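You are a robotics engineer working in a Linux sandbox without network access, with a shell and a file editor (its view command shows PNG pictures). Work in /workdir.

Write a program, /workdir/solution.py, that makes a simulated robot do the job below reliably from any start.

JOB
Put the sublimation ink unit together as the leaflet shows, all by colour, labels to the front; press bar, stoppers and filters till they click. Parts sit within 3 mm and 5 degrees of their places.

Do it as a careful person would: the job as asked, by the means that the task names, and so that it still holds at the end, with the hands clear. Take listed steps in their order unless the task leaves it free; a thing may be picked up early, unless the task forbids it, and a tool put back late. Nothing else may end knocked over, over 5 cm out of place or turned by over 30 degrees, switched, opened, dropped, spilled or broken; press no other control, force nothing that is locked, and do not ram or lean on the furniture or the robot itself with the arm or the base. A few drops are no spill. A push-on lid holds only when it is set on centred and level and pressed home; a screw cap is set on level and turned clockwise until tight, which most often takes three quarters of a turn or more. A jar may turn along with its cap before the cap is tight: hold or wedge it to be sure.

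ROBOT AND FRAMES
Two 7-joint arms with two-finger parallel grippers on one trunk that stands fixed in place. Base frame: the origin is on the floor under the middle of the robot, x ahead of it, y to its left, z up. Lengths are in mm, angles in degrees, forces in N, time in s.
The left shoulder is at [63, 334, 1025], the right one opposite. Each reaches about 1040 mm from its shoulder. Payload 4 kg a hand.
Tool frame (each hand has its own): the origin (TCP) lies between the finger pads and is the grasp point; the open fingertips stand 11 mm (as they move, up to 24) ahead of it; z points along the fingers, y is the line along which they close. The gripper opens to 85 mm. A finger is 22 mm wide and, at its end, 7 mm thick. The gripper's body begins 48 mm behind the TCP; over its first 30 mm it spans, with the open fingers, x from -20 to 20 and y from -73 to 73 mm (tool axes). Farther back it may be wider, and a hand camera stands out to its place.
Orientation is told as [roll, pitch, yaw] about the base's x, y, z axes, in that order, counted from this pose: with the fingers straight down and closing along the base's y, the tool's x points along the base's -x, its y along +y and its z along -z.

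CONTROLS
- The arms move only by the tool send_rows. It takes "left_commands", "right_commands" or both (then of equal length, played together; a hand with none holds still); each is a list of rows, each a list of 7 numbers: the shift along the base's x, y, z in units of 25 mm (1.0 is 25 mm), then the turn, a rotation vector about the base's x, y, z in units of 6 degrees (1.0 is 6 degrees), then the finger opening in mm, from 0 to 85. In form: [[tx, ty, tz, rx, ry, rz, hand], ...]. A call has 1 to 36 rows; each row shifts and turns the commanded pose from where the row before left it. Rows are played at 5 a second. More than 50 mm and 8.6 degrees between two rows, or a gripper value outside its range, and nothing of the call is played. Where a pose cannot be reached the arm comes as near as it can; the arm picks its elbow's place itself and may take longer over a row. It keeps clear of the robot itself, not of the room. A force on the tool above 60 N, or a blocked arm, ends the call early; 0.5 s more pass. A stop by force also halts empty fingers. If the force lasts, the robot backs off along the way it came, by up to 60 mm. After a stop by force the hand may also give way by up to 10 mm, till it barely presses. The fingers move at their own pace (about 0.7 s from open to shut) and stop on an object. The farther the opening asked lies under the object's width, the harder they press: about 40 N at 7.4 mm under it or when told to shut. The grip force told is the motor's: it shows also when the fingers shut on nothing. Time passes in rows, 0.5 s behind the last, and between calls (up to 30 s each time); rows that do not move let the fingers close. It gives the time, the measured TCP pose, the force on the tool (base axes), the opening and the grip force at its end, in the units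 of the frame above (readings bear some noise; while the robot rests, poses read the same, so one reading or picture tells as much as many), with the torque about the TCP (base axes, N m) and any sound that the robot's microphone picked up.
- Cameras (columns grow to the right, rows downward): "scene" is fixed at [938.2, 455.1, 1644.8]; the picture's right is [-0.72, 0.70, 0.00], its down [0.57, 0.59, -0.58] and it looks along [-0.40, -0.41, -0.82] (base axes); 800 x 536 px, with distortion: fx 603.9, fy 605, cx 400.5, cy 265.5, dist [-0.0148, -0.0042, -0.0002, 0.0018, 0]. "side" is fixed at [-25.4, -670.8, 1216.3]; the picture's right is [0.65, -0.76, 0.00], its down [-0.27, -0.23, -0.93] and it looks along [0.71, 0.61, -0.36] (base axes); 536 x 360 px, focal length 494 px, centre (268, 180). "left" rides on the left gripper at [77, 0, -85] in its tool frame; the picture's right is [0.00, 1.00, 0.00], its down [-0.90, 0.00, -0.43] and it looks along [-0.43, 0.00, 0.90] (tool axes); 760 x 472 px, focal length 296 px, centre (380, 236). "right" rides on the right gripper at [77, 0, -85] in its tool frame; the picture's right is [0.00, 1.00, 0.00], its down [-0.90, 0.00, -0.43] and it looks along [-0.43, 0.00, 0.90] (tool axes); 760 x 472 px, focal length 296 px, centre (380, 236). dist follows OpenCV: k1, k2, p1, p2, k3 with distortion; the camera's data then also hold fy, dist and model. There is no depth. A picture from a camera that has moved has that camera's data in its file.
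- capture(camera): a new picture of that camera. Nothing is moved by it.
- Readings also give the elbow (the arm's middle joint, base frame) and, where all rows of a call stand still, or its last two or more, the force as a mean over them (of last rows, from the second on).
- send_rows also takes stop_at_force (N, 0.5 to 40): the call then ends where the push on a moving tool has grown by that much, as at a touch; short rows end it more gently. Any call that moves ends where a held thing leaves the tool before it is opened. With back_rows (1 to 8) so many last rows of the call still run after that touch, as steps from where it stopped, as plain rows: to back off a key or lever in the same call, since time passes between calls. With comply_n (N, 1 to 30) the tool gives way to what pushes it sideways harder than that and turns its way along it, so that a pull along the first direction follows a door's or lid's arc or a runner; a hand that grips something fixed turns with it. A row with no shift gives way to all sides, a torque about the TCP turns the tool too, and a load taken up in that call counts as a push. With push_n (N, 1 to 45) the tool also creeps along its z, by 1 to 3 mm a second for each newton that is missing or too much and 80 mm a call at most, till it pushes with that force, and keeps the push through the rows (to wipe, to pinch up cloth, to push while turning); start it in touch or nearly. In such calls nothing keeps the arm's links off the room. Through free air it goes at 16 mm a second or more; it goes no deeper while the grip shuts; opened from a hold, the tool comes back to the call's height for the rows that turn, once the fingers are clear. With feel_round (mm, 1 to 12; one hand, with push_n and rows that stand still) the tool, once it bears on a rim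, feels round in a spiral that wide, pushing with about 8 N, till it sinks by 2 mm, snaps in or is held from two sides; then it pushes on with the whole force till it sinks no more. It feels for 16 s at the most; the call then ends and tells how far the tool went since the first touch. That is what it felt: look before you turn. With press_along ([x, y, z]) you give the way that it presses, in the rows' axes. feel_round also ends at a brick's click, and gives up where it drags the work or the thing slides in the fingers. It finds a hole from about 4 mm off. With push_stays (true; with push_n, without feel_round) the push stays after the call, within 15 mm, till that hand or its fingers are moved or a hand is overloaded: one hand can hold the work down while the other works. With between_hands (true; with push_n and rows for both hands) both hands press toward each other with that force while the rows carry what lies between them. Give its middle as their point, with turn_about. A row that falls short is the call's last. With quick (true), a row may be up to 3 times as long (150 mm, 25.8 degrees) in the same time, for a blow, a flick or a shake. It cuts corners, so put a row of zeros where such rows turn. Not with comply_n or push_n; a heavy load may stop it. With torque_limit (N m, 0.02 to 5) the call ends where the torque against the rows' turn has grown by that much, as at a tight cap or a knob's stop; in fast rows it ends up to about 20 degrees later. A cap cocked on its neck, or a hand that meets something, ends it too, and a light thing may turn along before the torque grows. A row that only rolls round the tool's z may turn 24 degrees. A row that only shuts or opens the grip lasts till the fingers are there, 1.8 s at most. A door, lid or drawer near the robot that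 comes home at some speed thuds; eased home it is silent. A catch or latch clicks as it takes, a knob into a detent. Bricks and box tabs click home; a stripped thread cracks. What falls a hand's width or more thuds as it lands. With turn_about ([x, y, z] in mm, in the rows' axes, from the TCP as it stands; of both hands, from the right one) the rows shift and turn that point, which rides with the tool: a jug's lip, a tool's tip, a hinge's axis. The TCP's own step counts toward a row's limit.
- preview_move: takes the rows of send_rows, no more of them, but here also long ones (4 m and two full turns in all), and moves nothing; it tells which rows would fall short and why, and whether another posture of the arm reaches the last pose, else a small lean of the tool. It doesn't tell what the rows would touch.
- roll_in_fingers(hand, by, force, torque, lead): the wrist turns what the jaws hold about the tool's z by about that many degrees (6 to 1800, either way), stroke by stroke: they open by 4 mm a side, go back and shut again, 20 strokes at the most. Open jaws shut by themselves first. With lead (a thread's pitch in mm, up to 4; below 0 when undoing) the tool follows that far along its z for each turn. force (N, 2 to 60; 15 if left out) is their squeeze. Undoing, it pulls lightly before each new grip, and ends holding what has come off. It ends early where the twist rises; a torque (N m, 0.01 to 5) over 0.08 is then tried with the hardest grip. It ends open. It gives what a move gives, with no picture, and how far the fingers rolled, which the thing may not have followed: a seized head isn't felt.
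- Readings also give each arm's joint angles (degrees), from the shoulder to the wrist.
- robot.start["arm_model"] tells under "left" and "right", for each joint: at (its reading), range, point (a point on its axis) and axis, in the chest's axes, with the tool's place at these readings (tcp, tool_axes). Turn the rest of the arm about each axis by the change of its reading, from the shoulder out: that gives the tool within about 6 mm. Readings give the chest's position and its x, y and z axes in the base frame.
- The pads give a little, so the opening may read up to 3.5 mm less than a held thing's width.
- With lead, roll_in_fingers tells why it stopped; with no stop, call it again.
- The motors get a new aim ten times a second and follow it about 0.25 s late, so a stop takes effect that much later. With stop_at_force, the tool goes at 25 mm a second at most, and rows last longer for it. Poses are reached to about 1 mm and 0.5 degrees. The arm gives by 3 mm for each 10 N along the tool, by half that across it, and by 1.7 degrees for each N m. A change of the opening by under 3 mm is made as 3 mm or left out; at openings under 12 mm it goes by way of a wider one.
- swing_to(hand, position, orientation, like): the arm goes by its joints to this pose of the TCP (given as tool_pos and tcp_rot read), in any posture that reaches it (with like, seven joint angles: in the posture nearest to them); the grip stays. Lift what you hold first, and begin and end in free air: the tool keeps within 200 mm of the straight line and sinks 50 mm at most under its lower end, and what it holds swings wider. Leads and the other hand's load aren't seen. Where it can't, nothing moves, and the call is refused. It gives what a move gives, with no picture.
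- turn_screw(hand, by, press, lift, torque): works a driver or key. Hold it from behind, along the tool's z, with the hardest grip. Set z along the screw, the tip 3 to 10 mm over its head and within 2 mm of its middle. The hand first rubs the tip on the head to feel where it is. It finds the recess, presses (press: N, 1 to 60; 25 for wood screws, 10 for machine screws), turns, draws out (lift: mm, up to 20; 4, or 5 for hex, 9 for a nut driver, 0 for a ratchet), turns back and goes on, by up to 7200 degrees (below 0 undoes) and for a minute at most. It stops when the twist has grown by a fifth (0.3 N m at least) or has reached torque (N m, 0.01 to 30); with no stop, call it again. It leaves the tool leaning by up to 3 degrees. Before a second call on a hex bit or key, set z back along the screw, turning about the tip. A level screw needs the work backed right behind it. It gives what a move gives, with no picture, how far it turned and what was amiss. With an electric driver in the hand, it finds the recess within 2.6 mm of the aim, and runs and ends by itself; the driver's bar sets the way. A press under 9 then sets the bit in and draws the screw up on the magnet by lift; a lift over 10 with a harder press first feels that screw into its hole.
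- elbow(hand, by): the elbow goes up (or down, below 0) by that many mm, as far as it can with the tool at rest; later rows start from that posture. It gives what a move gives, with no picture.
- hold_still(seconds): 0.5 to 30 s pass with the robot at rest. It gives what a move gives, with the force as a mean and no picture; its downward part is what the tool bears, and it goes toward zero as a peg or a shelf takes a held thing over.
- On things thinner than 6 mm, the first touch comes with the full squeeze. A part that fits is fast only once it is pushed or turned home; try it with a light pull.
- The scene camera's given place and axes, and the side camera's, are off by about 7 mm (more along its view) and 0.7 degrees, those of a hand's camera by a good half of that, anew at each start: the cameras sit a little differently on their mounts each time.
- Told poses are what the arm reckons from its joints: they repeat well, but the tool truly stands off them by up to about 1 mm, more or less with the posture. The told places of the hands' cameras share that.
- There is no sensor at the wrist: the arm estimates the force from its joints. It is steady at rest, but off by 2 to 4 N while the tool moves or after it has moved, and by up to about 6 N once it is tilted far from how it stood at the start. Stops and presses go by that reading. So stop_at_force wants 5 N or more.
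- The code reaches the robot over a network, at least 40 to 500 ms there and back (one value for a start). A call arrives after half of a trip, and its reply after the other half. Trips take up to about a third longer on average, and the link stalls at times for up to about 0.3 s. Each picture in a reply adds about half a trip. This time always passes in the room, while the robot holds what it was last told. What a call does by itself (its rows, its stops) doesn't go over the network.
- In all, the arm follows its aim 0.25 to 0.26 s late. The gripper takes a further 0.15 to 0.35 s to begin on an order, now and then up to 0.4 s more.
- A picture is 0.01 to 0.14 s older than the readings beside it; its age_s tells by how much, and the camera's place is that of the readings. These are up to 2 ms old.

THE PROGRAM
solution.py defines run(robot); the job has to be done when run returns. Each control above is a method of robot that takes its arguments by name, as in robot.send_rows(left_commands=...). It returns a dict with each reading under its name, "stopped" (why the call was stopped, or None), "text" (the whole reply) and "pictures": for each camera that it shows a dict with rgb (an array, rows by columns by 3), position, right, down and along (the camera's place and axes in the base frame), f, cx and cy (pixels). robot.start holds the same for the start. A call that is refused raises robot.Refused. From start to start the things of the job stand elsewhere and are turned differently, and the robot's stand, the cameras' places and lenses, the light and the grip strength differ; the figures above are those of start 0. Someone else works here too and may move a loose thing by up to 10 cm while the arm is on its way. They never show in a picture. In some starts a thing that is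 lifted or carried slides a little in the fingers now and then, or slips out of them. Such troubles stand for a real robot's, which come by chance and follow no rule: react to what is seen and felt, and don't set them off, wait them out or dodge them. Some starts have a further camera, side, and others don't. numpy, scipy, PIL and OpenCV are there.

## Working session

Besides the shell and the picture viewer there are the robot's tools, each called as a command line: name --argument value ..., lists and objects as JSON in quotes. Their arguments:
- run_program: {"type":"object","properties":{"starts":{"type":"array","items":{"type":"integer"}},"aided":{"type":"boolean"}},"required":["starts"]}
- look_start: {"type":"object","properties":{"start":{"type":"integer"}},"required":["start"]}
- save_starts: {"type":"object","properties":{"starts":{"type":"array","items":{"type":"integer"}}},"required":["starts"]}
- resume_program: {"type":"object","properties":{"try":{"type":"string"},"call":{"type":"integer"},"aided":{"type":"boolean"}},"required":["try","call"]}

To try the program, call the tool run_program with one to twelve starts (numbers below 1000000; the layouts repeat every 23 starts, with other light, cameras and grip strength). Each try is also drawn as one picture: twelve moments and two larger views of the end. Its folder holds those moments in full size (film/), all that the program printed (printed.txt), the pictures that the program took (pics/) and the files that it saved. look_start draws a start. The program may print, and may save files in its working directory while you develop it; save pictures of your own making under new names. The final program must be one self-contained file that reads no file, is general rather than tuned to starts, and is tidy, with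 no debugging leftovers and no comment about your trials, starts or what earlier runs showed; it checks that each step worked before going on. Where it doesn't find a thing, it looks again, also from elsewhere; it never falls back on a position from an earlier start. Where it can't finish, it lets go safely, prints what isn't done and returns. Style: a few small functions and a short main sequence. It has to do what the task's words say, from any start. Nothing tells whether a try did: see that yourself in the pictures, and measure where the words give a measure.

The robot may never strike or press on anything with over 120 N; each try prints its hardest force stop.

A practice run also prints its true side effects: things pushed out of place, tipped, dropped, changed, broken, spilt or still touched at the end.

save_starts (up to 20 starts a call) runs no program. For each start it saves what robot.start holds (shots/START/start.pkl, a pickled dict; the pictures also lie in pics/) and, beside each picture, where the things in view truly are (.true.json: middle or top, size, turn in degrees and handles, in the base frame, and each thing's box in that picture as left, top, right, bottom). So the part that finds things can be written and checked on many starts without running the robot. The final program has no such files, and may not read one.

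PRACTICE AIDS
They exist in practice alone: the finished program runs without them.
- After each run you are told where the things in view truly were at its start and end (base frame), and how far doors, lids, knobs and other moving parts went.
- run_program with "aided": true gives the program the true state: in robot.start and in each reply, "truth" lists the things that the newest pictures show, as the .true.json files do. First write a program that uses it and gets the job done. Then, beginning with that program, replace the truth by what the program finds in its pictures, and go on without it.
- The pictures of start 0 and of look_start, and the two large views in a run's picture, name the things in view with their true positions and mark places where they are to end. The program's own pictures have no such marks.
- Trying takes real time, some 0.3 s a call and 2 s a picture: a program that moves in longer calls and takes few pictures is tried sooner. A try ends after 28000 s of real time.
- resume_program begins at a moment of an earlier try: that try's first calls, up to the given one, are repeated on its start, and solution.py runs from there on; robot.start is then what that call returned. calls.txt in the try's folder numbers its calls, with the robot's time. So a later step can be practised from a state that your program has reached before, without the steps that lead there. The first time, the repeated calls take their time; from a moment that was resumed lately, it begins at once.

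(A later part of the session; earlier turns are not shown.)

```bash
cd /workdir && cat src/e_hand.py src/d_grip.py src/d_bench.py
```

```text
# ---------------------------------------------------------------- one arm

FINGERS_DOWN = np.diag([-1., 1, -1])


class Trouble(Exception):
    """A step did not go as planned."""


class NoWay(Trouble):
    """The arm cannot get there."""


def turns(axis, angles):
    return Rotation.from_rotvec(np.outer(angles, axis), degrees=True)


class Hand:
    def __init__(self, robot, side):
        self.robot, self.side, self.outward = robot, side, 1 if side == "left" else -1
        model = robot.start["arm_model"][side]
        self.points = np.array(model["point"]) + robot.start["chest position"]
        self.axes, self.zero, self.limits = (np.array(model[key]) for key in ("axis", "at", "range"))
        self.read(robot.start)
        self.first, self.aim, self.opening, self.mount = self.pose, self.pose, 85.0, np.zeros(6)
        self.first_view = View(robot.start["pictures"][side], self.pose, self.gap, self.mount)
        self.lens = inverse(self.pose) @ self.first_view.told
        self.load, self.parked, self.clicks = None, False, 0
        tools, (base, shoulder, _, elbow, _, wrist, _) = self.links(np.vstack([np.zeros(7), np.eye(7)]))
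        self.upright, self.signs = tools[0], np.sign([turn_between(tools[0], tool).sum() for tool in tools[1:]])
        self.shoulder = np.r_[base[0, :2], shoulder[0, 2]]
        self.upper, self.fore, self.hand = np.diff([shoulder[0, 2], elbow[0, 2], wrist[0, 2], tools[0, 2, 3]])
        self.nook = self.facing([340, 325 * self.outward, 1330])
        self.nook_arm = self.arm(self.postures(self.nook[None])[0])[1][:, 0]

    def links(self, track):
        """For each row of joint angles: the tool's pose and the places of the seven joints."""
        link, places = np.tile(np.eye(4), (len(track), 1, 1)), []
        for point, axis, angles in zip(self.points, self.axes, (track - self.zero).T):
            places.append(link[:, :3, :3] @ point + link[:, :3, 3])
            link[:, :3, :3] = link[:, :3, :3] @ turns(axis, angles).as_matrix()
            link[:, :3, 3] = places[-1] - link[:, :3, :3] @ point
        return link @ self.first, places

    def arm(self, track):
        """For each row of joint angles: the tool's pose, and points along the arm from the elbow to the tool."""
        tools, places = self.links(track)
        return tools, np.r_[np.linspace(places[3], places[5], 5), np.linspace(places[5], tools[:, :3, 3], 5)[1:]]

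    def postures(self, poses):
        """For each tool pose: the joint angles with the elbow up, and a cost that is nil in
        comfortable reach and infinite out of reach."""
        x, y, z = (poses[:, :3, 3] - self.hand * poses[:, :3, 2] - self.shoulder).T
        out = np.hypot(x, y)
        span = np.hypot(out, z)
        bend = np.arccos(np.clip((span ** 2 - self.upper ** 2 - self.fore ** 2) / (2 * self.upper * self.fore), -1, 1))
        lean = np.arctan2(out, z) - np.arctan2(self.fore * np.sin(bend), self.upper + self.fore * np.cos(bend))
        heading, lean, bend = np.degrees([np.arctan2(y, x), lean, bend])
        rest = (turns(Z, heading) * turns(Y, lean + bend)).inv().as_matrix() @ poses[:, :3, :3] @ self.upright[:3, :3].T
        spin, nod, roll = Rotation.from_matrix(rest).as_euler("ZYZ", degrees=True).T
        flip = 180 * (abs(spin) > 90)
        joints = np.c_[heading, lean, 0 * lean, bend, spin + flip, np.where(flip, -nod, nod), roll + flip]
        joints = (joints * self.signs + 180) % 360 - 180
        return joints, self.strain(joints)

    def strain(self, joints):
        margins = np.minimum(joints - self.limits[:, 0], self.limits[:, 1] - joints) - [5, 3, 5, 14, 5, 4, 5]
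        return np.where(margins.min(-1) > 0, (np.maximum(20 - margins, 0) ** 2).sum(-1) / 250, np.inf)

    def read(self, reply):
        self.pose = frame(reply[self.side + "_tool_pos"])
        self.pose[:3, :3] = Rotation.from_euler("xyz", reply[self.side + "_tcp_rot"], degrees=True).as_matrix() @ FINGERS_DOWN
        self.gap, self.joints = reply[self.side + "_finger_gap"], np.array(reply[self.side + "_joint angles"])
        self.force, self.reply = np.array(reply[self.side + "_contact_force"]), reply

    def look(self):
        return dev_look(self)  #D
        return View(self.robot.capture(camera=self.side)["pictures"][self.side], self.pose, self.gap, self.mount)

    def sight(self):
        """The direction in which the camera sees the TCP."""
        return -self.pose[:3, :3] @ self.lens[:3, 3] / np.linalg.norm(self.lens[:3, 3])

    def name(self):
        return self.load and self.load[0]

    def bulk(self):
        """Balls that fill the hand and what it holds."""
        return load_balls(self.load[0][0], self.load[1], round(self.gap)) if self.load else hand_balls(round(self.opening))

    def done(self, reply, aim, feeling=False):
        self.read(reply)
        self.aim = self.pose if reply["stopped"] else aim
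        self.clicks += any(sound in (reply.get("heard") or "") for sound in ("snap", "click"))
        state(self)  #D
        if self.load and self.gap < self.opening + 2:
            self.load = None
            raise Trouble("it slipped out of the fingers")
        if reply["stopped"] and not feeling:
            raise Trouble(reply["stopped"])
        return reply["stopped"]

    def play(self, poses, **options):
        """Command these poses, one a row. With options it goes by feel, and tells whether it stopped."""
        rows = [[*(end - start)[:3, 3] / 25, *turn_between(start, end) / 6, self.opening]
                for start, end in itertools.pairwise([self.aim, *poses])]
        reply = self.robot.send_rows(**{self.side + "_commands": np.array(rows).tolist()}, **options)
        return self.done(reply, poses[-1], bool(options))

    def move(self, pose, step=25, **options):
        shift, turn = (pose - self.aim)[:3, 3], turn_between(self.aim, pose)
        count = int(max(np.linalg.norm(shift) / step, np.linalg.norm(turn) / 7)) + 1
        stopped = self.play([nudged(self.aim, shift * share, turn * share) for share in np.arange(1, count + 1) / count], **options)
        if distance(self.pose, self.aim) > 12:
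            raise Trouble("the arm fell short")
        return stopped

    def grip(self, opening):
        self.opening = float(np.clip(opening, 0, 85))
        self.play([self.aim] * 2)

    def reach(self, pose, joints):
        angles = Rotation.from_matrix(pose[:3, :3] @ FINGERS_DOWN).as_euler("xyz", degrees=True)
        self.done(self.robot.swing_to(hand=self.side, position=pose[:3, 3].tolist(), orientation=angles.tolist(), like=joints.tolist()), pose)

    def settle(self):
        """Make the pose at which the tool stands the commanded one, whatever that was."""
        with contextlib.suppress(self.robot.Refused):
            self.reach(self.pose, self.joints)

    def swing(self, joints):
        """Go to these joint angles, row by row if the robot refuses to swing there."""
        *track, pose = self.links(np.linspace(self.joints, joints, 7)[1:])[0]
        try:
            self.reach(pose, joints)
        except self.robot.Refused:
            log('   REFUSED', self.joints, joints)  #D
            for stop in (*track, pose):
                self.move(stop)

    def facing(self, eye, tilt=0.0):
        """The tool pose that sets the camera at eye, looking down, tilted by that much toward the robot."""
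        camera = frame(eye, Y * tilt)
        camera[:3, :3] = camera[:3, :3] @ np.c_[-Y, -X, -Z]
        return camera @ inverse(self.lens)


# ---------------------------------------------------------------- clearance and grips

def balls(shape):
    """Balls (x, y, z, radius) that fill a shape, with the corners of its slabs as points."""
    found = []
    for round_, *rest in shape:
        centre, half = np.array(rest[:3]), np.array(rest[3:])
        radius = max(half.min(), 2)
        spans = np.maximum(half - radius, 0) * ([0, 0, 1] if round_ else 1)
        lines = [np.linspace(-span, span, int(span / radius * 1.3 + .6) + 1) * (span > radius / 3.25) for span in spans]
        found += [[*centre + offset, half[0] if round_ and half[0] < 10 else radius] for offset in itertools.product(*lines)]
        if not round_ and half.max() > 15 and half[0] != 19.5:
            found += [[*centre + half * signs, 0] for signs in itertools.product((-1, 1), repeat=3)]
    return np.array(found)


@functools.cache
def hand_balls(opening):
    return balls(np.vstack([gripper(opening), FITTINGS]))


def load_balls(kind, hold, width):
    """Balls that fill the hand and what it holds."""
    spheres = balls(SHAPES[kind])
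    return np.vstack([hand_balls(width), np.c_[apply(hold, spheres[:, :3]), spheres[:, 3]]])


def clearance(poses, spheres, obstacles, most=20.0):
    """For each pose, how far the balls stay from the obstacles, a list of (shape, pose)."""
    centres, radii = placed(poses, spheres).reshape(-1, 3), np.tile(spheres[:, 3], len(poses))
    bottoms, gaps = centres[:, 2] - radii, np.full(len(poses), most)
    for shape, pose in obstacles:
        points = apply(pose, corners(shape).reshape(-1, 3))
        near = np.flatnonzero(bottoms < points[:, 2].max() + most)
        for axis, low, high in zip((0, 1), points.min(0), points.max(0)):
            near = near[abs(centres[near, axis] - (low + high) / 2) - radii[near] < (high - low) / 2 + most]
        near = near[gaps[near // len(spheres)] > -5]
        for part in np.array_split(near, len(near) // 20000 + 1):
            np.minimum.at(gaps, part // len(spheres), outside(shape, apply(inverse(pose), centres[part])).min(1) - radii[part])
    return gaps


def lowest(poses, spheres):
    return (poses[:, 2, :3] @ spheres[:, :3].T + poses[:, 2, 3:] - spheres[:, 3]).min(1)


def pinch(tip, ahead, closing, width):
    """Tool pose with the fingertips at tip, pointing ahead and closing along that axis."""
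    tool = np.eye(4)
    tool[:3] = np.c_[np.cross(closing, ahead), closing, ahead, tip - ahead * fingertip(width)]
    return tool


@functools.cache
def grips(kind):
    """Ways to hold a thing, as (tool pose in its frame, its width there, cost)."""
    found = []
    for (closing, width, low, high, bottoms, depths), lean, way in itertools.product(
            GRIP_FACES[kind], (0, 20, 27, 35, 50, 65, 80, 90, 100, 115, 135), (1,) if kind in PLUGS else (1, -1)):
        across = np.cross(closing, Z) * way
        sine, cosine = np.sin(np.radians(lean)), np.cos(np.radians(lean))
        for bottom, depth in itertools.product(bottoms, depths):
            tip, ahead = Z * (bottom + 11 * sine) + across * (depth - 11 * abs(cosine)), across * sine - Z * cosine
            tool = pinch(tip, ahead, closing, width)
            axis = apply(inverse(tool), np.outer(np.arange(low + .25, high, .5), Z))
            held = np.clip(np.minimum(11 - abs(axis[:, 0]), fingertip(width) - axis[:, 2]) / 3, 0, 1).sum() / 2
            lying = kind in PLUGS and depth < width / 2 and lean > 20
            free = clearance(tool[None], hand_balls(width + 1), [(SHAPES[kind], frame())])[0] > 0
            if held > 3.5 and free and (lean or way > 0) and (bottom > 8 or lying and lean < 90):
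                cost = 12 / min(held, 18) + (lean / 45) ** 2 * (kind == "tank") + (lying and depth < width / 3)
                found.append((tip, ahead, closing, width, cost))
    if kind in PLUGS:  # by its two ends, where a lying plug cannot be had by its sides
        length, radius = round(SHAPES[kind][-1, [3, 6]].sum()), GRIP_FACES[kind][0][1] / 2
        found += [([radius * depth, aside, length / 2], X, Z, length, 5) for depth, aside in ((.75, 0), (.5, -6.5), (.5, 6.5))]
    return [(pinch(tip, ahead, closing * side, width), width, cost) for tip, ahead, closing, width, cost in found for side in (-1, 1)]


# ---------------------------------------------------------------- what stands on the table

LOW, TALL, WIDE = 60, 275, 144  # heights allowed for unknown things, and the width from which one counts as tall


class Bench:
    def __init__(self, hands):
        self.hands, self.things, self.leads = hands, {}, {}
        self.handled, self.done, self.unclicked = [], [], []
        self.wall, self.front, self.clutter = 480, 450, []

    def solids(self, *without):
        tubes = [(TUBES, self.things[HOLDER])] if HOLDER in self.things and HOLDER not in without else []
        return [(SHAPES[name[0]], pose) for name, pose in self.things.items() if name not in without] + tubes

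    def others(self, *names):
        """What else stands on the table."""
        return self.solids(*names, *[hand.name() for hand in self.hands])

    def loads(self):
        return [(SHAPES[hand.name()[0]], hand.pose @ hand.load[1]) for hand in self.hands if hand.load]

    def place(self, name, pose):
        """Note where a thing is; parts that are mounted go along with the holder."""
        if name == HOLDER:
            for part in self.done:
                self.things[part] = pose @ inverse(self.things[HOLDER]) @ self.things[part]
        self.things[name] = pose

    def seat(self, name):
        """Where a part belongs."""
        return self.things[HOLDER] @ mounting(name)

    def ahead(self, name):
        """The bench as it will be when this part's turn has come."""
        later = copy.copy(self)
        later.things = dict(self.things)
        for part in ORDER[:ORDER.index(name)]:
            if part not in self.done:
                later.things[part] = later.seat(part)
        return later

    def from_things(self, *without):
        """For each cell of the grid, its distance from the known things."""
        free = np.ones(GRID.shape[:2], np.uint8)
        for shape, pose in self.solids(*without):
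            cells = (apply(pose, corners(shape).reshape(-1, 3))[:, :2] - GRID[0, 0]) / CELL
            cv2.fillConvexPoly(free, cv2.convexHull(cells[:, ::-1].astype(np.int32)), 0)
        return ndimage.distance_transform_edt(free) * CELL

    def chart(self, views):
        """Find the ends of the dark table top, and whatever else covers it in all views."""
        masks, xs, ys = [unhidden(view, []) for view in views], GRID[:, 0, 0], GRID[0, :, 1]
        edges = ndimage.uniform_filter(agreed(views, masks, GRID, TABLE).real, 3)
        self.wall = ys[(edges[xs > 560].mean(0) * (ys > 200)).argmax()]
        self.front = xs[(edges[:, ys < self.wall].mean(1) * (xs > 420)).argmin()]
        brights = [cv2.morphologyEx(view.smooth.max(2), cv2.MORPH_CLOSE, np.ones((13, 13))) for view in views]
        darkest = np.min([np.where(view.flattened(mask, GRID, TABLE) > 0, view.flattened(bright, GRID, TABLE), 255)
                          for view, mask, bright in zip(views, masks, brights)], 0)
        top = (GRID[..., 0] > self.front + 8) & (GRID[..., 1] < self.wall - 8)
        covered = top & (darkest > 1.5 * np.median(darkest[top]) + 12) & (self.from_things() > 20)
        depth = ndimage.distance_transform_edt(ndimage.binary_fill_holes(covered)) * CELL
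        self.clutter = []
        for height, half in ((LOW, 14), (TALL, WIDE / 2)):
            if depth.max() > half:
                region = (ndimage.distance_transform_edt(depth <= half) * CELL < half * 1.5) & (depth > 0)
                spread = ndimage.distance_transform_edt(~region) - ndimage.distance_transform_edt(region)
                self.clutter.append((TABLE + height, spread * CELL))

    def from_clutter(self, points):
        cells = np.clip(np.round((points[..., :2] - GRID[0, 0]) / CELL).astype(int), 0, np.array(GRID.shape[:2]) - 1)
        gaps = np.full(points.shape[:-1], 99.)
        for top, spread in self.clutter:
            gaps = np.minimum(gaps, np.maximum(spread[cells[..., 0], cells[..., 1]], points[..., 2] - top))
        return gaps

    def from_wall(self, points):
        """The table's left end is taken for a wall, with a window sill that juts out of it."""
        inward = self.wall - points[..., 1]
        sill = np.hypot(np.maximum(inward - 58, 0), np.maximum(abs(points[..., 2] - 995) - 30, 0))
        return np.minimum(inward, sill)

    def room(self, tools, spheres, name=None):
        """For each tool pose, how far the balls stay from the wall and the known things but the
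        named one, and how far from the clutter."""
        centres = placed(tools, spheres)
        wall, clutter = ((gaps(centres) - spheres[:, 3]).min(1) for gaps in (self.from_wall, self.from_clutter))
        return np.minimum(clearance(tools, spheres, self.solids(name)), wall), clutter
```

```bash
cd /workdir && cat src/a_geom.py; cat harness.py; cat mk.sh final.sh lg.sh
```

```text
"""Assemble the sublimation ink unit: tanks, retaining bar, fill stoppers, air filters.

Poses are 4 x 4 matrices (mm). Every thing is a set of boxes and upright cylinders in its own
frame; these shapes serve to find it, to measure its pose and to keep the hands clear of it.
"""
import collections
import contextlib
import copy
import functools
import itertools
import warnings

import cv2
import numpy as np
from scipy import ndimage
from scipy.spatial.transform import Rotation

warnings.filterwarnings("ignore", "Gimbal lock")
X, Y, Z = np.eye(3)
RANDOM = np.random.default_rng(0)


# ---------------------------------------------------------------- poses

def frame(point=(0, 0, 0), turn=(0, 0, 0)):
    """Pose from a point and a rotation vector in degrees."""
    pose = np.eye(4)
    pose[:3, :3] = cv2.Rodrigues(np.radians(np.asarray(turn, float)))[0]
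    pose[:3, 3] = point
    return pose


def inverse(pose):
    return np.linalg.inv(pose)


def apply(pose, points):
    return np.asarray(points) @ pose[:3, :3].T + pose[:3, 3]


def placed(poses, points):
    """The points (first three columns) at each of the poses."""
    return (poses[:, :3, :3] @ points[:, :3].T + poses[:, :3, 3:]).transpose(0, 2, 1)


def nudged(pose, shift=(0, 0, 0), turn=(0, 0, 0)):
    """The pose shifted, and turned about its own origin, along the outer axes."""
    result = frame(turn=turn) @ pose
    result[:3, 3] = pose[:3, 3] + shift
    return result


def raised(poses, height):
    return frame(Z * height) @ poses


def turn_between(start, end):
    return Rotation.from_matrix(end[:3, :3] @ start[:3, :3].T).as_rotvec(degrees=True)


def distance(one, other):
    return np.linalg.norm(one[:3, 3] - other[:3, 3])


# ---------------------------------------------------------------- shapes

def box(x0, x1, y0, y1, z0, z1):
    low, high = np.array([x0, y0, z0]), np.array([x1, y1, z1])
    return [0, *(low + high) / 2, *abs(high - low) / 2]


def rod(diameter, z0, z1, x=0, y=0):
    return [1, x, y, (z0 + z1) / 2, diameter / 2, diameter / 2, (z1 - z0) / 2]


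TABLE = 760
COLOURS = ("cyan", "magenta", "yellow", "black")
POCKET_X = dict(zip(COLOURS, (-63, -21, 21, 63)))
BORE_Y = {"stopper": -21, "filter": 21}
FLOOR, RIM, TANK_TOP, PORT_TOP, PORT_Y, POST_X, POST_TOP, STEM = 7, 39, 80, 88, 16, 93, 87, 7

SHAPES = {name: np.array(parts, float) for name, parts in {
    "holder": [box(-85, 85, y * 25.7, y * 29.8, 4, RIM) for y in (-1, 1)]
    + [box(x - 3.3, x + 3.3, -25.7, 25.7, 4, RIM) for x in (-42, 0, 42)]
    + [box(x * 80.7, x * 85, -25.7, 25.7, 4, RIM) for x in (-1, 1)]
    + [rod(10, 4, POST_TOP, x) for x in (-POST_X, POST_X)]
    + [rod(5, POST_TOP, 96, x) for x in (-POST_X, POST_X)]
    + [box(-102.5, 167, -36.5, 36.5, 0, 4), box(107.5, 160, -26, 19.5, 4, 40.5)],
    "tank": [box(-16.8, 16.8, -24.8, 24.8, 0, 55.5), box(-17, 17, -25, 25, 55.5, TANK_TOP),
             rod(13, TANK_TOP, PORT_TOP, 0, -PORT_Y), rod(11, TANK_TOP, PORT_TOP, 0, PORT_Y),
             rod(8, PORT_TOP + .15, PORT_TOP + .2, 0, -PORT_Y), rod(5.2, PORT_TOP + .15, PORT_TOP + .2, 0, PORT_Y)],
    "bar": [box(-87, 87, -4.5, 4.5, 0, 8), box(-11, 11, -3, 3, 8, 38)]
    + [rod(15.3, 0, 8, x) for x in (-POST_X, POST_X)] + [rod(6.2, 8.15, 8.2, x) for x in (-POST_X, POST_X)],
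    "stopper": [rod(7.6, .5, STEM), rod(14, STEM, 19.8)],
    "filter": [rod(5, .3, STEM), rod(10.2, STEM, 12), rod(17, 12, 21), rod(13, 21, 23.5), rod(5.2, 23.5, 30)],
    "block": [box(-80, 80, -36, 36, 0, 12)]
    + [rod(bore, 12.15, 12.2, x, y) for x in POCKET_X.values() for y, bore in zip(BORE_Y.values(), (8.4, 5.8))],
}.items()}
TUBES = np.array([box(-68, 156, 29, 36, 0, 22), box(111, 156, 10, 35.5, 0, 54)])
FITTINGS = np.array([box(58, 102, -24, 24, -118, -76), box(30, 85, -20, 20, -145, -115),
                     box(35, 78, -46, 46, -186, -150), box(-54, -26, -22, 22, -134, -86)])
PLUGS = ("stopper", "filter")
HOLDER, BLOCK, BAR = ("holder", None), ("block", None), ("bar", None)
LEDGES = [(BLOCK, (0, 0, 12), 90), (HOLDER, (134, -3, 40.5), 40), (HOLDER, (0, 0, FLOOR + TANK_TOP), 100)]  # with their reach
TANKS = [("tank", colour) for colour in COLOURS]
ORDER = [*TANKS, BAR, *itertools.product(PLUGS, ("magenta", "yellow", "cyan", "black"))]

# Faces to pinch: closing axis, width, from and to what height the face runs, and trial places for
# the pad (height of its lowest corner, how far its leading corner passes the thing's axis).
GRIP_FACES = {
    "tank": [(Y, 50, 40, 80, (54, 64), (11,)), (X, 34, 40, 80, (54, 64), (0, 11))],
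    "bar": [(X, 22, 9, 38, (11, 19), (3.5, 7, 11)), (Y, 6, 9, 38, (11, 19), (11,))],
    "stopper": [(X, 14, STEM, 20, (0, 4, 6, 9, 12.5), (4.2, 5.8, 9, 13, 17))],
    "filter": [(X, 17, 12, 21, (2, 6, 9.5, 12.5), (5.4, 7.2, 11, 15, 19))],
}


def mounting(name):
    """A part's place in the holder's frame."""
    kind, colour = name
    if kind in PLUGS:
        return frame([POCKET_X[colour], PORT_Y if kind == "filter" else -PORT_Y, FLOOR + PORT_TOP - STEM])
    return frame(Z * POST_TOP if name == BAR else [POCKET_X[colour], 0, FLOOR])


def height_of(shape):
    return (shape[:, 3] + shape[:, 6]).max()


def middle(shape, pose):
    return apply(pose, Z * height_of(shape) / 2)


def fingertip(gap):
    """How far the fingertips stand ahead of the TCP at this opening."""
    return np.sqrt(57.5 ** 2 - (gap / 2 - 5.6) ** 2) - 33


def gripper(gap):
    """Fingers, linkage, body, camera and wrist in the tool frame."""
    tip, half = fingertip(gap), gap / 2
    parts = [box(-20, 20, -30, 30, -78, -48), rod(80, -150, -78), rod(88, -350, -142)]
    for side in (-1, 1):
        parts += [box(-11, 11, side * half, side * (half + 7), tip - 37.5, tip),
                  box(-8, 8, side * (half + 7), side * (half + 13), tip - 40, tip - 7)]
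        for share in np.linspace(0, 1, 5):
            y, z = (half + 7.5) * (1 - share) + 13 * share, (tip - 44) * (1 - share) - 77 * share
            parts.append(box(-19.5, 19.5, side * (y - 6.5), side * (y + 6.5), z - 6, z + 6))
            y, z = (half + 25) * (1 - share) + (50 + gap / 7) * share, (tip - 50) * (1 - share) - (62 + gap / 4) * share
            parts.append(box(-14, 14, side * (y - 14), side * (y + 7), z - 7, z + 7))
    return np.array(parts, float)


def outside(shape, points):
    """Distance of each point (rows) from each solid (columns); below zero inside."""
    x, y, z = abs(points.T[:, :, None] - shape.T[1:4, None])
    round_ = shape[:, 0] == 1
    x[:, round_], y[:, round_] = np.hypot(x[:, round_], y[:, round_]), -1e3
    excess = np.array([x, y, z]) - shape.T[4:, None]
    return np.sqrt((np.maximum(excess, 0) ** 2).sum(0)) + np.minimum(excess.max(0), 0)


def hidden(shape, points, eye, grow=0.0):
    """Which points the shape hides from the eye."""
    start, ray = (eye - shape[:, 1:4])[None], (points - eye)[:, None] + 1e-9
    half = np.maximum(shape[:, 4:] + grow, 1e-6)
    near, far = (-half * np.sign(ray) - start) / ray, (half * np.sign(ray) - start) / ray
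    a, b = (ray[..., :2] ** 2).sum(2), (ray[..., :2] * start[..., :2]).sum(2)
    root = b * b - a * ((start[..., :2] ** 2).sum(2) - half[:, 0] ** 2)
    round_, width = shape[:, 0] == 1, np.sqrt(np.maximum(root, 0))
    near, far = near.max(2), far.min(2)
    near = np.where(round_, np.maximum(near, (-b - width) / a), near)
    far = np.where(round_, np.minimum(far, (-b + width) / a), far)
    return ((near < far) & (near < 1) & (far > 0)).any(1)


def outline(shape, eye, step):
    """Points on the edges and contours that the eye sees, with their directions."""
    points, tangents, owners = [], [], []
    for index, (round_, *rest) in enumerate(shape):
        centre, half, lines = np.array(rest[:3]), np.array(rest[3:]), []
        if round_:
            angles = np.linspace(0, 2 * np.pi, max(12, int(7 * half[0] / step)), endpoint=False)
            ring = np.c_[np.cos(angles), np.sin(angles), 0 * angles]
            for end in ((-1, 1) if half[2] > .1 else (1,)):
                points.append(centre + ring * half[0] + Z * end * half[2])
                tangents.append(np.cross(Z, ring))
            away = eye - centre
            spread = np.arccos(min(1, half[0] / max(np.hypot(*away[:2]), 1e-6)))
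            for angle in np.arctan2(away[1], away[0]) + np.array([-spread, spread]):
                lines.append((half[0] * np.array([np.cos(angle), np.sin(angle), 0]), 2))
        else:
            for axis, one, other in itertools.product(range(3), (-1, 1), (-1, 1)):
                lines.append((np.roll([0, one, other], axis) * half, axis))
        for offset, axis in lines:
            count = int(2 * half[axis] / step)
            along = np.tile(np.eye(3)[axis], (count, 1))
            points.append(centre + offset + along * (np.arange(count)[:, None] - (count - 1) / 2) * step)
            tangents.append(along)
        owners += [index] * (sum(map(len, points)) - len(owners))
    points, tangents = np.vstack(points), np.vstack(tangents)
    gaps = outside(shape, points)
    gaps[np.arange(len(points)), owners] = 1
    keep = (gaps.min(1) > .1) & ~hidden(shape, points, eye, -.05)
    return points[keep], tangents[keep]


# development harness: truth as detector
import pickle, sys, time

np.set_printoptions(suppress=True, linewidth=170, precision=1)
KINDS = {"ink tank holder": "holder", "retaining bar": "bar", "plug block": "block", "leaflet": "leaflet"}
SHAPES["leaflet"] = np.array([box(-210, 210, -97, 97, 0, 265)], float)
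def true_pose(t):
    n = t['name']; w = n.split()
    name = (KINDS[n], None) if n in KINDS else ({"tank": "tank", "stopper": "stopper", "filter": "filter"}[w[-1]], w[0])
    R = frame(t['centre'], Z * t['yaw']); kind = name[0]
    if kind in PLUGS: R = R @ frame(turn=-t['tilt'] * Y)
    elif t['tilt'] > 3: R = R @ frame(turn=t['tilt'] * X)
    return name, R @ frame([-32 * (kind == 'holder'), 0, -t['size'][2] / 2])
def truths(reply):
    T = reply.get('truth') or []
    if isinstance(T, dict): T = T.get('things', [])
    return dict(true_pose(t) for t in T if t['name'] in KINDS or t['name'].split()[-1] in ('tank', 'stopper', 'filter'))
def show(T): return f"{T[:3,3]} yaw {np.degrees(np.arctan2(T[1,0],T[0,0])):.1f} z {np.round(T[:3,2],2).tolist()}"

DEBUG=False
class DEV: log=None; n=0; truth={}; last={}
def log(*a):
    if DEV.log: print(*a,file=DEV.log,flush=True)
def dev_start(bench): DEV.log=open('log.txt','w'); DEV.moves=open('moves.txt','w'); DEV.truth=truths(bench.hands[0].robot.start); DEV.bench=bench
def dev_look(hand):
    rep=hand.robot.capture(camera=hand.side); pic=rep['pictures'][hand.side]; v=View(pic,hand.pose,hand.gap,hand.mount)
    DEV.last=truths(rep); DEV.truth.update(DEV.last); b=DEV.bench
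    pickle.dump(dict(pic={**pic,'rgb':cv2.imencode('.png',pic['rgb'])[1]},tool=hand.pose,gap=hand.gap,mount=hand.mount.copy(),truth=dict(DEV.truth),side=hand.side,things=dict(b.things),load=hand.load,done=list(b.done)),open('w%03d.pkl'%DEV.n,'wb')); DEV.n+=1; return v
def state(hand):
    r=hand.reply; extra={k:v for k,v in r.items() if not any(k.endswith(e) for e in('tool_pos','tcp_rot','contact_force','torque','finger_gap','finger_force','angles','elbow','mean force','z of')) and k not in('text','pictures','truth','clock','chest position','chest axes') and v}
    if DEV.log: print(f"w{DEV.n} {hand.side[0]} t {r['clock']} p {hand.pose[:3,3]} aim-p {(hand.aim-hand.pose)[:3,3]} F {hand.force} gap {hand.gap} ff {r[hand.side+'_finger_force']} q {np.round(hand.joints).astype(int).tolist()}",extra or '',file=DEV.moves,flush=True)
def err(n,p,t):
    c=Z*(SHAPES[n[0]][:,3]+SHAPES[n[0]][:,6]).max()/2; d=apply(p,c)-apply(t,c)
    if n[0] in PLUGS: a=np.degrees(np.arccos(np.clip(p[:3,2]@t[:3,2],-1,1)))
    else: a=min(np.linalg.norm(turn_between(q,t)) for q in ([p] if n[0] in('tank','holder') else [p,p@frame(turn=Z*180)]))
    return d,a
def report(tag,name,found,before=None):
    t=DEV.truth.get(name); s=f'  w{DEV.n-1} {tag} {title(name)}'
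    for i,(r,p) in enumerate(found[:3]):
        s+=' | %.2f'%r
        if t is not None: d,a=err(name,p,t); s+=' err %s %.1f'%(d,a) if i==0 else ' (%.0f %.0f)'%(np.linalg.norm(d),a)
        elif i==0: s+=' '+show(p)
        if before is not None: d,a=err(name,p,before); s+=' moved %s %.1f'%(d,a)
    log(s)
cat src/[a-y]_*.py harness.py $1 > solution.py
cat src/[a-y]_*.py | grep -v '#D$' | python -c "import sys; sys.stdout.write(sys.stdin.read().rstrip()+'\n')" > solution.py
# compact log: lg.sh RUN START [from-pattern]
awk '/press z/{n++; last=$0; next} {if(n){print last " (x" n ")"; n=0} print}' runs/$1_start$2/log.txt | grep -v -E "spot|aim error|detour" | sed -E 's/ +/ /g; s/\[ /[/g; s/ \]/]/g' | cut -c1-${W:-150}
```

```bash
cd /workdir && W=170 sh lg.sh 034 164 | head -30; echo; grep -n "" runs/034_start164/moves.txt | sed -n '38,75p' | cut -c1-230
```

```text
 w15 inspect cyan tank | 0.79 err [-0.9 -0.2 0.] 0.1
cyan tank plan right cost 6.7 34 12 lean 27 tilt 27>27 final t 194
 w16 sighting cyan tank | 0.87 err [-0.5 0.4 -0.2] 0.0 moved [0.4 0.6 -0.2] 0.1
 w17 hold cyan tank | 0.79 err [0.5 -0.7 -0.7] 1.1 moved [1.5 0.2 -0.7] 1.1
 w17 sighting holder | 0.79 err [1.6 -0.2 -0.1] 0.0 moved [0.8 0.5 -0.1] 0.1
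 w18 hold cyan tank | 0.80 err [2.3 0. 0.3] 1.1 moved [1.2 -0.2 0.6] 1.0
 w18 sighting holder | 0.79 err [1.6 -0.2 -0.1] 0.1 moved [-0. -0. -0.1] 0.1
 sunk to 13.0 [-0.7 -1.9 2.6]
 sunk to 13.0 [-0.2 -1.3 2.]
 felt to -22.6 [-0.3 3.3 -28.6] it sank and bears again, or i None
 w19 sighting cyan tank | 0.29 err [3.3 7.3 -44.1] 15.1 moved [2.2 -0.5 0.9] 2.8
TROUBLE cyan tank the arm fell short
TROUBLE cyan tank the arm fell short
TROUBLE cyan tank the arm fell short
 w22 inspect cyan tank | 0.10 err [232.7 160.6 -43.1] 129.8 | 0.08 (294 127) | 0.07 (284 130)
 w25 inspect cyan tank | 0.15 err [4.8 9.8 -51.1] 177.3 | 0.14 (25 4) | 0.13 (53 91)
 w28 inspect cyan tank | 0.25 err [-2.4 3.1 -24.] 4.8 | 0.18 (53 91) | 0.15 (25 23)
cyan tank plan right cost 6.7 34 12 lean 27 tilt 27>27 final t 301
 w29 sighting cyan tank | 0.34 err [-0.9 1.2 -21.9] 4.3 moved [1.4 -1.8 2.1] 1.1
TROUBLE cyan tank the cyan tank is not where it was
 w48 inspect cyan tank | 0.19 err [-2.4 -1.8 -24.] 14.3 | 0.15 (25 18) | 0.12 (26 41)
 w51 inspect cyan tank | 0.19 err [-0.2 -10.7 -24.] 11.1 | 0.15 (24 7) | 0.06 (288 130)
 w54 inspect cyan tank | 0.23 err [-0.4 1.5 -24.] 4.0 | 0.08 (285 130) | 0.06 (71 123)
cyan tank plan right cost 1.7 50 12 lean 20 tilt 20>20 final t 537
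 w55 sighting cyan tank | 0.23 err [0.3 2.1 -23.4] 4.0 moved [0.7 0.6 0.6] 0.7
TROUBLE cyan tank the cyan tank is not where it was
 w58 inspect cyan tank | 0.23 err [2.6 7.1 -24.] 11.5 | 0.14 (25 26) | 0.08 (27 38)
cyan tank plan right cost 1.9 50 12 lean 27 tilt 27>27 final t 579
 w59 sighting cyan tank | 0.32 err [4.4 2.3 -23.2] 11.7 moved [1.8 -4.8 0.8] 0.2
TROUBLE cyan tank the cyan tank is not where it was

38:w6 r t 111.0 p [ 644.2 -107.1  930. ] aim-p [0.  0.  0.3] F [-0.9 -1.9  0.4] gap 85.2 ff 0.1 q [23, 40, 0, 72, 6, 56, -27] 
39:w6 r t 112.1 p [ 645.2 -109.1  900.5] aim-p [-0.2  0.6 -0.1] F [0.2 0.3 2.2] gap 85.2 ff 0.1 q [23, 41, 0, 75, 7, 52, -27] 
40:w7 r t 114.3 p [ 645.2 -108.6  929.9] aim-p [-0.2  0.1  0.5] F [-0.6 -1.9  1.9] gap 85.2 ff 0.0 q [23, 40, 0, 72, 6, 56, -26] 
41:w7 r t 116.7 p [643.8   2.7 930.7] aim-p [ 0.2  0.1 -0.4] F [ 0.7 -0.7  1.8] gap 85.2 ff 0.0 q [34, 47, 1, 58, 7, 64, -35] 
42:w7 r t 118.0 p [645.1   1.3 900.7] aim-p [-0.1  0.2 -0.3] F [ 0.  -0.8  0.7] gap 85.2 ff 0.2 q [33, 48, 1, 61, 7, 60, -36] 
43:w8 r t 119.6 p [645.    1.  930.4] aim-p [-0.   0.5 -0. ] F [ 0.5 -1.7  1.5] gap 85.2 ff 0.1 q [33, 47, 1, 58, 7, 64, -35] 
44:w8 r t 122.4 p [506.5 -17.8 931.1] aim-p [ 0.1  0.3 -0.5] F [ 0.7 -2.2  2.2] gap 85.2 ff 0.0 q [46, 27, 1, 100, 28, 38, -65] 
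45:w8 r t 123.5 p [507.9 -18.6 890.7] aim-p [-0.   0.1  0.1] F [-0.3 -1.8  2.7] gap 85.2 ff 0.1 q [47, 31, 4, 103, 31, 32, -69] 
46:w9 r t 125.3 p [507.5 -19.2 931. ] aim-p [ 0.4  0.7 -0.2] F [ 1.5 -1.1  2.5] gap 85.2 ff 0.1 q [46, 27, 2, 100, 28, 38, -65] 
47:w9 r t 128.5 p [ 474.8 -220.7 1111.9] aim-p [-0.3 -0.6  0.3] F [-0.2 -2.2  2.1] gap 85.2 ff 0.1 q [27, 0, 3, 99, 15, 60, -34] 
48:w9 r t 131.0 p [ 307.6 -321.8 1220.7] aim-p [-0.  -0.1  0. ] F [-0.6 -0.7  1.1] gap 85.2 ff 0.0 q [3, -26, 0, 98, 1, 82, -4] 
49:w9 r t 131.9 p [ 308.2 -322.8 1220.7] aim-p [-0.3 -0.7  0.1] F [-1.3 -0.9  1.9] gap 85.2 ff 0.1 q [3, -26, 0, 98, 1, 82, -3] 
50:w9 l t 133.5 p [ 306.6  325.3 1221. ] aim-p [-0.3 -0.1  0. ] F [ 0.9 -0.3 -1.3] gap 85.2 ff 0.0 q [2, -26, 1, 98, 1, 82, -2] 
51:w9 l t 135.9 p [ 461.6  272.  1100.4] aim-p [-0.3  0.2 -0.2] F [0.1 1.2 1.1] gap 85.2 ff 0.0 q [16, -3, -1, 105, 14, 56, -28] 
52:w9 l t 138.3 p [504.5 128.9 930.4] aim-p [0.7 0.7 0.3] F [-1.   0.1  1.4] gap 85.2 ff 0.1 q [34, 19, 1, 113, 29, 29, -56] 
53:w9 l t 139.4 p [506.2 130.  890.9] aim-p [0.1 0.2 0.1] F [0.5 0.2 1. ] gap 85.2 ff 0.1 q [36, 24, 5, 116, 33, 21, -60] 
54:w10 l t 141.0 p [506.1 129.7 931.3] aim-p [ 0.2  0.5 -0.3] F [ 1.6  0.5 -0.7] gap 85.2 ff 0.1 q [33, 19, 1, 113, 28, 29, -55] 
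55:w10 l t 143.7 p [650.3 149.1 931.8] aim-p [0.2 0.2 0.3] F [ 1.3 -0.8 -0.4] gap 85.2 ff 0.1 q [19, 39, 0, 73, 5, 57, -21] 
56:w10 l t 144.8 p [651.2 150.1 901.9] aim-p [0.2 0.1 0.2] F [-0.4 -0.7  0.5] gap 85.2 ff 0.1 q [18, 41, 0, 75, 5, 53, -21] 
57:w11 l t 146.3 p [651.  149.7 932.9] aim-p [ 0.4  0.5 -0.8] F [-0.3  0.6 -0.6] gap 85.2 ff 0.1 q [18, 39, 0, 73, 5, 57, -21] 
58:w11 l t 148.3 p [651.  299.4 932.4] aim-p [-0.1 -0.2 -0.3] F [ 1.2 -1.8  0. ] gap 85.2 ff 0.1 q [3, 35, 0, 80, 1, 53, -4] 
59:w11 l t 149.4 p [651.  300.1 901.7] aim-p [0.4 0.1 0.4] F [ 0.4 -0.5  1.5] gap 85.2 ff 0.1 q [3, 37, 0, 82, 1, 49, -4] 
60:w12 l t 151.0 p [651.3 300.7 932.5] aim-p [ 0.1 -0.5 -0.4] F [ 0.5  1.1 -1. ] gap 85.2 ff 0.0 q [3, 35, 0, 80, 1, 53, -3] 
61:w12 l t 153.8 p [505.7 279.2 931.1] aim-p [-0.   0.1 -0.3] F [ 1.7 -0.4  0.8] gap 85.2 ff 0.0 q [11, 13, 2, 122, 10, 20, -18] 
62:w12 l t 155.0 p [506.5 280.1 890.3] aim-p [-0.2  0.1  0.7] F [1.9 1.  2. ] gap 85.2 ff 0.0 q [12, 18, 4, 126, 12, 11, -20] 
63:w13 l t 182.0 p [506.1 280.7 931.4] aim-p [ 0.2 -0.5 -0.4] F [ 0.4  0.9 -1.3] gap 85.2 ff 0.2 q [10, 13, 2, 122, 10, 20, -17] 
64:w13 l t 185.1 p [499.3  23.  954.9] aim-p [-0.1  0.3 -0.1] F [2.  0.1 0. ] gap 85.2 ff 0.0 q [45, 24, 1, 100, 27, 41, -63] 
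65:w13 l t 186.1 p [500.8  24.1 955.7] aim-p [-0.3 -0.4 -0.6] F [ 0.5 -0.8  1.1] gap 85.2 ff 0.0 q [45, 24, 1, 100, 27, 41, -62] 
66:w14 l t 187.4 p [500.6  24.  955.6] aim-p [-0.1 -0.3 -0.5] F [ 0.5 -0.9  1. ] gap 85.2 ff 0.1 q [45, 24, 1, 100, 27, 41, -62] 
67:w14 l t 189.3 p [569.2  64.5 956.5] aim-p [-0.  -0.   0.6] F [ 1.2 -1.8  1.3] gap 85.2 ff 0.0 q [34, 28, 0, 91, 18, 44, -45] 
68:w14 l t 190.3 p [570.6  64.9 957.7] aim-p [-0.2  0.3 -0.4] F [ 1.9 -1.5  0.2] gap 85.2 ff 0.0 q [34, 28, 0, 91, 18, 44, -45] 
69:w15 l t 191.6 p [570.5  64.9 957.5] aim-p [-0.1  0.3 -0.2] F [ 1.9 -1.5  0.5] gap 85.2 ff 0.1 q [34, 28, 0, 91, 18, 44, -45] 
70:w15 l t 193.5 p [494.1 114.6 954.4] aim-p [ 0.4 -0.1  0.4] F [ 1.3 -0.5  0.9] gap 85.2 ff 0.0 q [36, 17, 1, 111, 27, 33, -55] 
71:w15 l t 194.4 p [495.9 115.4 955.4] aim-p [-0.2 -0.3 -0.3] F [ 0.2 -0.3  1. ] gap 85.2 ff 0.1 q [36, 17, 0, 111, 26, 34, -55] 
72:w16 l t 197.2 p [495.8 115.3 955.5] aim-p [-0.1 -0.2 -0.4] F [ 0.3 -0.4  0.8] gap 85.2 ff 0.0 q [36, 17, 0, 111, 26, 34, -55] 
73:w16 l t 199.7 p [ 451.5  262.  1110.6] aim-p [-0.1 -0.2  0.1] F [-0.5 -0.7  0.1] gap 85.2 ff 0.2 q [23, -5, 4, 105, 14, 58, -29] 
74:w16 l t 201.9 p [ 305.8  324.2 1220.5] aim-p [0.1 0.  0.2] F [ 1.5 -0.3  1.2] gap 85.2 ff 0.1 q [2, -26, 0, 98, 1, 82, -2] 
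75:w16 l t 202.9 p [ 306.1  325.1 1220.8] aim-p [0.2 0.1 0.2] F [ 1.2 -0.1  1.7] gap 85.2 ff 0.0 q [2, -26, 0, 98, 1, 82, -2] 
```

```bash
cd /workdir && W=170 sh lg.sh 034 137 | grep -n -A200 "stopper plan" | head -120
```

```text
47:magenta stopper plan right cost 3.7 14 12 lean 90 tilt 0>90 final t 496
48- w53 sighting magenta stopper | 0.59 err [-0.5 -2.5 0.2] 1.0 moved [1. -0.6 0.2] 0.2
49- w54 hold magenta stopper | 0.44 err [-1.7 -3.7 -0.9] 2.1 moved [-0.5 -2.8 0.5] 1.1
50- w54 sighting holder | 0.61 err [-1.1 -3.9 -0.5] 0.4 moved [1.7 -2.1 -0.5] 0.3
51- w55 hold magenta stopper | 0.50 err [-1.3 -4.1 -0.7] 0.1 moved [-0.1 0.4 -0.9] 1.1
52- w55 sighting holder | 0.65 err [-1.4 -3.6 -0.7] 0.4 moved [-0.2 0.3 -0.7] 0.1
53- sunk to 0.7 [-6.4 1.7 4.4]
54- press z -3.3 aim -21.7 [-12.1 -1. 23.] snap drift 0.6 (x8)
55- w58 inspect yellow stopper | 0.32 err [-1.3 -0.7 0.] 0.0
56:yellow stopper plan left cost 4.8 14 12 lean 0 tilt 0>0 final t 572
57- w59 sighting yellow stopper | 0.64 err [-0.5 1.1 0.1] 0.0 moved [0.8 1.8 0.1] 0.0
58- w60 hold yellow stopper | 0.46 err [-0.1 -0.7 -0.9] 5.9 moved [0.2 -0.4 -0.6] 1.3
59- w60 sighting holder | 0.67 err [-1.2 -0.5 -0.6] 0.0 moved [0.2 3.1 -0.6] 0.4
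60- w61 hold yellow stopper | 0.43 err [0.3 0.3 -0.6] 5.9 moved [0.2 0.1 -0.4] 1.5
61- w61 sighting holder | 0.64 err [-1.1 -0.4 -0.4] 0.0 moved [0.1 0.1 -0.4] 0.0
62- sunk to 1.0 [1.1 0.3 2.9]
63- press z -2.0 aim -17.0 [-4. 2.1 18.9] snap drift 1.0 (x6)
64- w64 inspect cyan stopper | 0.35 err [-1.3 -1.8 0.] 0.1 | 0.11 (1 150)
65:cyan stopper plan left cost 7.9 14 12 lean 35 tilt 55>35 final t 653
66- w65 sighting cyan stopper | 0.52 err [0.2 2.1 0.6] 0.2 moved [1.5 3.9 0.6] 0.3
67- w66 hold cyan stopper | 0.49 err [-4.9 -1.1 1.3] 2.8 moved [-1. 0.3 -1.6] 2.8
68- w66 sighting holder | 0.58 err [-2.7 -0.3 -0.6] 0.3 moved [-1.6 0.1 -0.6] 0.3
69- w67 hold cyan stopper | 0.51 err [-5.1 -1.1 0.7] 3.1 moved [0. -0.4 0.1] 0.1
70- w67 sighting holder | 0.54 err [-1.9 -0.7 -0.6] 0.8 moved [0.8 -0.4 -0.6] 0.5
71- sunk to 8.7 [0.7 0.1 0.4]
72- sunk to 8.8 [0.1 -0.2 0.6]
73- felt to 2.2 [-1.2 -0.6 -1.3] None
74- w68 hold cyan stopper | 0.56 err [-4.3 -0.2 1.3] 1.9 moved [-0.4 1.1 1.7] 3.2
75- w68 sighting holder | 0.56 err [-2.4 -0.4 -0.5] 0.5 moved [-0.5 0.3 -0.5] 0.3
76- w69 hold cyan stopper | 0.57 err [-4.6 0. 1.] 0.5 moved [-0.6 -0.3 -0.9] 2.2
77- w69 sighting holder | 0.50 err [-0.9 -0.6 -0.8] 0.2 moved [1.5 -0.2 -0.8] 0.4
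78- sunk to 8.1 [-0.5 -0.4 1.7]
79- sunk to 8.1 [-0.8 -0.5 1.4]
80- felt to 3.5 [0. 1.2 0.] None
81- w70 hold cyan stopper | 0.60 err [-5.4 -0.8 0.6] 1.4 moved [-1. 0.5 0.3] 3.5
82- w70 sighting holder | 0.53 err [-1.7 -0.6 -0.9] 0.1 moved [-0.8 0. -0.9] 0.3
83- w71 hold cyan stopper | 0.59 err [-5.6 -0.3 0.9] 1.2 moved [-0.4 0.3 0.2] 0.9
84- w71 sighting holder | 0.53 err [-1.9 -0.7 -0.4] 0.9 moved [-0.2 -0. -0.4] 1.0
85- sunk to 7.7 [0.5 0.5 1.7]
86- sunk to 7.9 [0. -0.5 1.9]
87- felt to 3.1 [-1.8 -0.5 -0.4] None
88-TROUBLE cyan stopper it did not go in
89- w88 inspect cyan stopper | 0.46 err [-1.3 -0.5 0.] 89.3 | 0.17 (3 115)
90:cyan stopper plan left cost 3.9 14 12 lean 90 tilt 0>90 final t 924
91- w89 sighting cyan stopper | 0.60 err [-0.3 0. 0.8] 89.6 moved [1. 0.6 0.8] 0.4
92- w90 hold cyan stopper | 0.41 err [-3.1 -2.2 -2.9] 2.8 moved [0.3 0.1 0.] 2.8
93- w90 sighting holder | 0.52 err [-4.1 -2.2 -2.6] 0.2 moved [-1.8 -0.7 -2.6] 0.2
94- w91 hold cyan stopper | 0.49 err [-3.4 -3.1 -3.4] 0.8 moved [-0.2 -1.1 -0.7] 2.8
95- w91 sighting holder | 0.54 err [-4.6 -1.8 -3.] 0.0 moved [-0.5 0.4 -3.] 0.2
96- sunk to 1.5 [2. -1.9 6.5]
97- press z -3.3 aim -17.5 [0.5 -0.8 22.5] snap drift 1.5 (x6)
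98- w94 inspect black stopper | 0.50 err [-1.8 0.1 0.] 0.5 | 0.15 (2 34) | 0.09 (9 86)
99:black stopper plan left cost 13.1 20 12 lean 90 tilt 10>30 [574.9 139.4 767.] t 1000
100- w95 sighting black stopper | 0.27 err [-1. 0.4 1.] 0.8 moved [0.8 0.3 1.] 0.3
101-TROUBLE black stopper it slipped out of the fingers
102- w98 inspect black stopper | 0.14 err [150.7 59.4 0.] 44.4 | 0.05 (164 25) | 0.04 (165 107)
103- w101 inspect black stopper | 0.32 err [-2.2 -0.9 -0.] 91.2 | 0.11 (3 124) | 0.08 (3 68)
104:black stopper plan right cost 3.8 14 12 lean 90 tilt 0>90 final t 1073
105- w102 sighting black stopper | 0.04 err [-16.6 -29.8 0.7] 76.9 moved [2.6 0. 0.7] 2.8
106-TROUBLE black stopper the black stopper is not where it was
107- w121 inspect black stopper | 0.42 err [-1.8 -0.1 0.] 88.3 | 0.41 (2 94) | 0.08 (3 124)
108:black stopper plan right cost 10.9 14 12 lean 135 tilt 45>45 [656.9 280.6 767.] t 1241
109- w122 sighting black stopper | 0.32 err [-2.1 -2.4 0.5] 90.5 moved [-0.3 -2.3 0.5] 2.2
110-TROUBLE black stopper the fingers met something
111- w125 inspect black stopper | 0.43 err [-1.5 -0.1 0.] 89.4 | 0.40 (2 94)
112:black stopper plan left cost 11.1 14 12 lean 50 tilt 41>50 final t 1303
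113- w126 sighting black stopper | 0.35 err [-0.9 1.7 0.5] 89.4 moved [0.5 1.8 0.5] 0.1
114- w127 hold black stopper | 0.46 err [-3.8 -1.2 0.2] 3.0 moved [-1.1 0.3 -1.6] 1.5
115- w127 sighting holder | 0.48 err [-1.4 -1. -0.2] 0.1 moved [0.3 -1.1 -0.2] 0.2
116- w128 hold black stopper | 0.37 err [-4.2 -0.9 -0.5] 2.2 moved [-0.3 -0.7 0.1] 0.9
117- w128 sighting holder | 0.53 err [-0.5 -1.4 -0.] 0.1 moved [0.9 -0.4 -0.] 0.0
118- sunk to 7.2 [0.8 0.5 1.1]
119- sunk to 7.4 [0.5 -0.3 1.3]
120-TROUBLE black stopper it slipped out of the fingers
121- w147 inspect black stopper | 0.05 err [-171.3 -1.6 -7.9] 98.5 | 0.02 (245 80) | 0.02 (163 99)
122- w148 inspect black stopper | 0.12 err [-200.1 376.8 -7.9] 34.0 | 0.11 (537 34) | 0.09 (531 77)
123- w151 inspect black stopper | 0.04 err [-222.2 222.9 -7.9] 89.7 | 0.04 (303 134) | 0.02 (372 55)
124- w154 inspect black stopper | 0.17 err [-201.4 -48.8 4.1] 34.1 | 0.08 (194 50) | 0.08 (230 146)
125- w157 inspect black stopper | 0.18 err [-31.4 -3.5 32.6] 78.4 | 0.14 (38 146) | 0.13 (35 97)
126- w160 inspect black stopper | 0.05 err [-74.4 50.7 79.1] 75.7 | 0.03 (216 90) | 0.03 (119 136)
127- w162 inspect black stopper | 0.07 err [134.2 323.9 -7.9] 102.2 | 0.07 (422 114) | 0.03 (521 122)
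128- w165 inspect black stopper | 0.14 err [175.7 186.8 -7.9] 84.7 | 0.07 (250 85) | 0.03 (445 107)
129- w168 inspect black stopper | 0.08 err [135.9 -130.8 -7.9] 117.8 | 0.02 (195 61) | 0.01 (197 141)
130-TROUBLE black stopper the black stopper was not found
131- w171 inspect black stopper | 0.05 err [87.3 105.5 -7.9] 144.9 | 0.03 (125 146) | 0.01 (259 109)
132- w174 inspect black stopper | 0.08 err [-202.3 -79. 4.1] 146.0 | 0.08 (199 116) | 0.07 (207 69)
133- w177 inspect black stopper | 0.08 err [-34.5 -57.6 32.6] 146.0 | 0.05 (39 146) | 0.02 (51 87)
134- w180 inspect black stopper | 0.06 err [-5.8 91.1 79.1] 34.2 | 0.05 (135 117) | 0.04 (144 78)
135- w182 inspect black stopper | 0.07 err [192.8 322.6 -7.9] 86.8 | 0.06 (334 34) | 0.02 (563 102)
136- w185 inspect black stopper | 0.02 err [334.3 103.6 -7.9] 146.0 | 0.02 (392 95) | 0.01 (219 98)
137- w188 inspect black stopper | 0.15 err [138.1 -133.3 -7.9] 122.1 | 0.12 (182 107) | 0.07 (191 60)
138-TROUBLE black stopper the black stopper was not found
139- w207 inspect black stopper | 0.08 err [14.1 -68.5 -7.9] 96.9 | 0.02 (209 56) | 0.02 (156 91)
140- w210 inspect black stopper | 0.12 err [-227.1 264.9 -7.9] 69.9 | 0.04 (348 146) | 0.03 (349 83)
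141- w213 inspect black stopper | 0.19 err [-220.6 282.3 -7.9] 146.0 | 0.08 (434 40) | 0.06 (409 75)
142- w216 inspect black stopper | 0.10 err [-67.8 -126.4 4.1] 101.4 | 0.10 (200 111) | 0.06 (209 36)
143- w219 inspect black stopper | 0.15 err [-1.6 11.1 32.6] 114.7 | 0.11 (37 146) | 0.06 (46 88)
144- w222 inspect black stopper | 0.16 err [0.5 9.4 79.1] 143.9 | 0.12 (124 34) | 0.07 (170 145)
145- w224 inspect black stopper | 0.01 err [124.3 496.5 -7.9] 135.2 | 0.00 (278 87) | -0.04 (519 65)
146- w227 inspect black stopper | 0.07 err [177.7 186.9 -7.9] 86.4 | 0.06 (260 146) | 0.03 (423 146)
147- w230 inspect black stopper | 0.08 err [139. -127.5 -7.9] 125.4 | 0.07 (184 119) | 0.07 (184 107)
148:black stopper plan left cost 4.2 14 12 lean 80 tilt 10>80 final t 2231
149- w231 sighting black stopper | 0.21 err [-218.8 288.4 -7.7] 146.0 moved [1.7 6.1 0.2] 0.9
150-TROUBLE black stopper the black stopper is not where it was
151- w234 inspect black stopper | 0.06 err [-313.8 280.9 -7.9] 78.4 | 0.06 (448 45) | 0.03 (337 91)
152- w237 inspect black stopper | 0.07 err [-300.5 303.4 -7.9] 44.3 | 0.04 (332 126) | 0.03 (404 90)
153- w240 inspect black stopper | 0.11 err [-200.9 -46.9 4.1] 117.3 | 0.08 (201 113) | 0.08 (143 106)
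154- w243 inspect black stopper | 0.14 err [7.4 10.7 32.6] 91.7 | 0.05 (70 34) | 0.05 (43 74)
155- w246 inspect black stopper | 0.11 err [-6. 96. 79.1] 34.2 | 0.10 (79 142) | 0.07 (147 90)
156- w248 inspect black stopper | 0.08 err [128.2 494.2 -7.9] 122.9 | 0.04 (520 125) | 0.01 (535 135)
157- w251 inspect black stopper | 0.05 err [211.2 207.5 -7.9] 107.8 | 0.03 (444 146) | 0.03 (226 95)
158- w254 inspect black stopper | 0.09 err [135.8 -127.4 -7.9] 124.6 | 0.09 (180 108) | 0.08 (181 119)
159-TROUBLE black stopper the black stopper was not found
```

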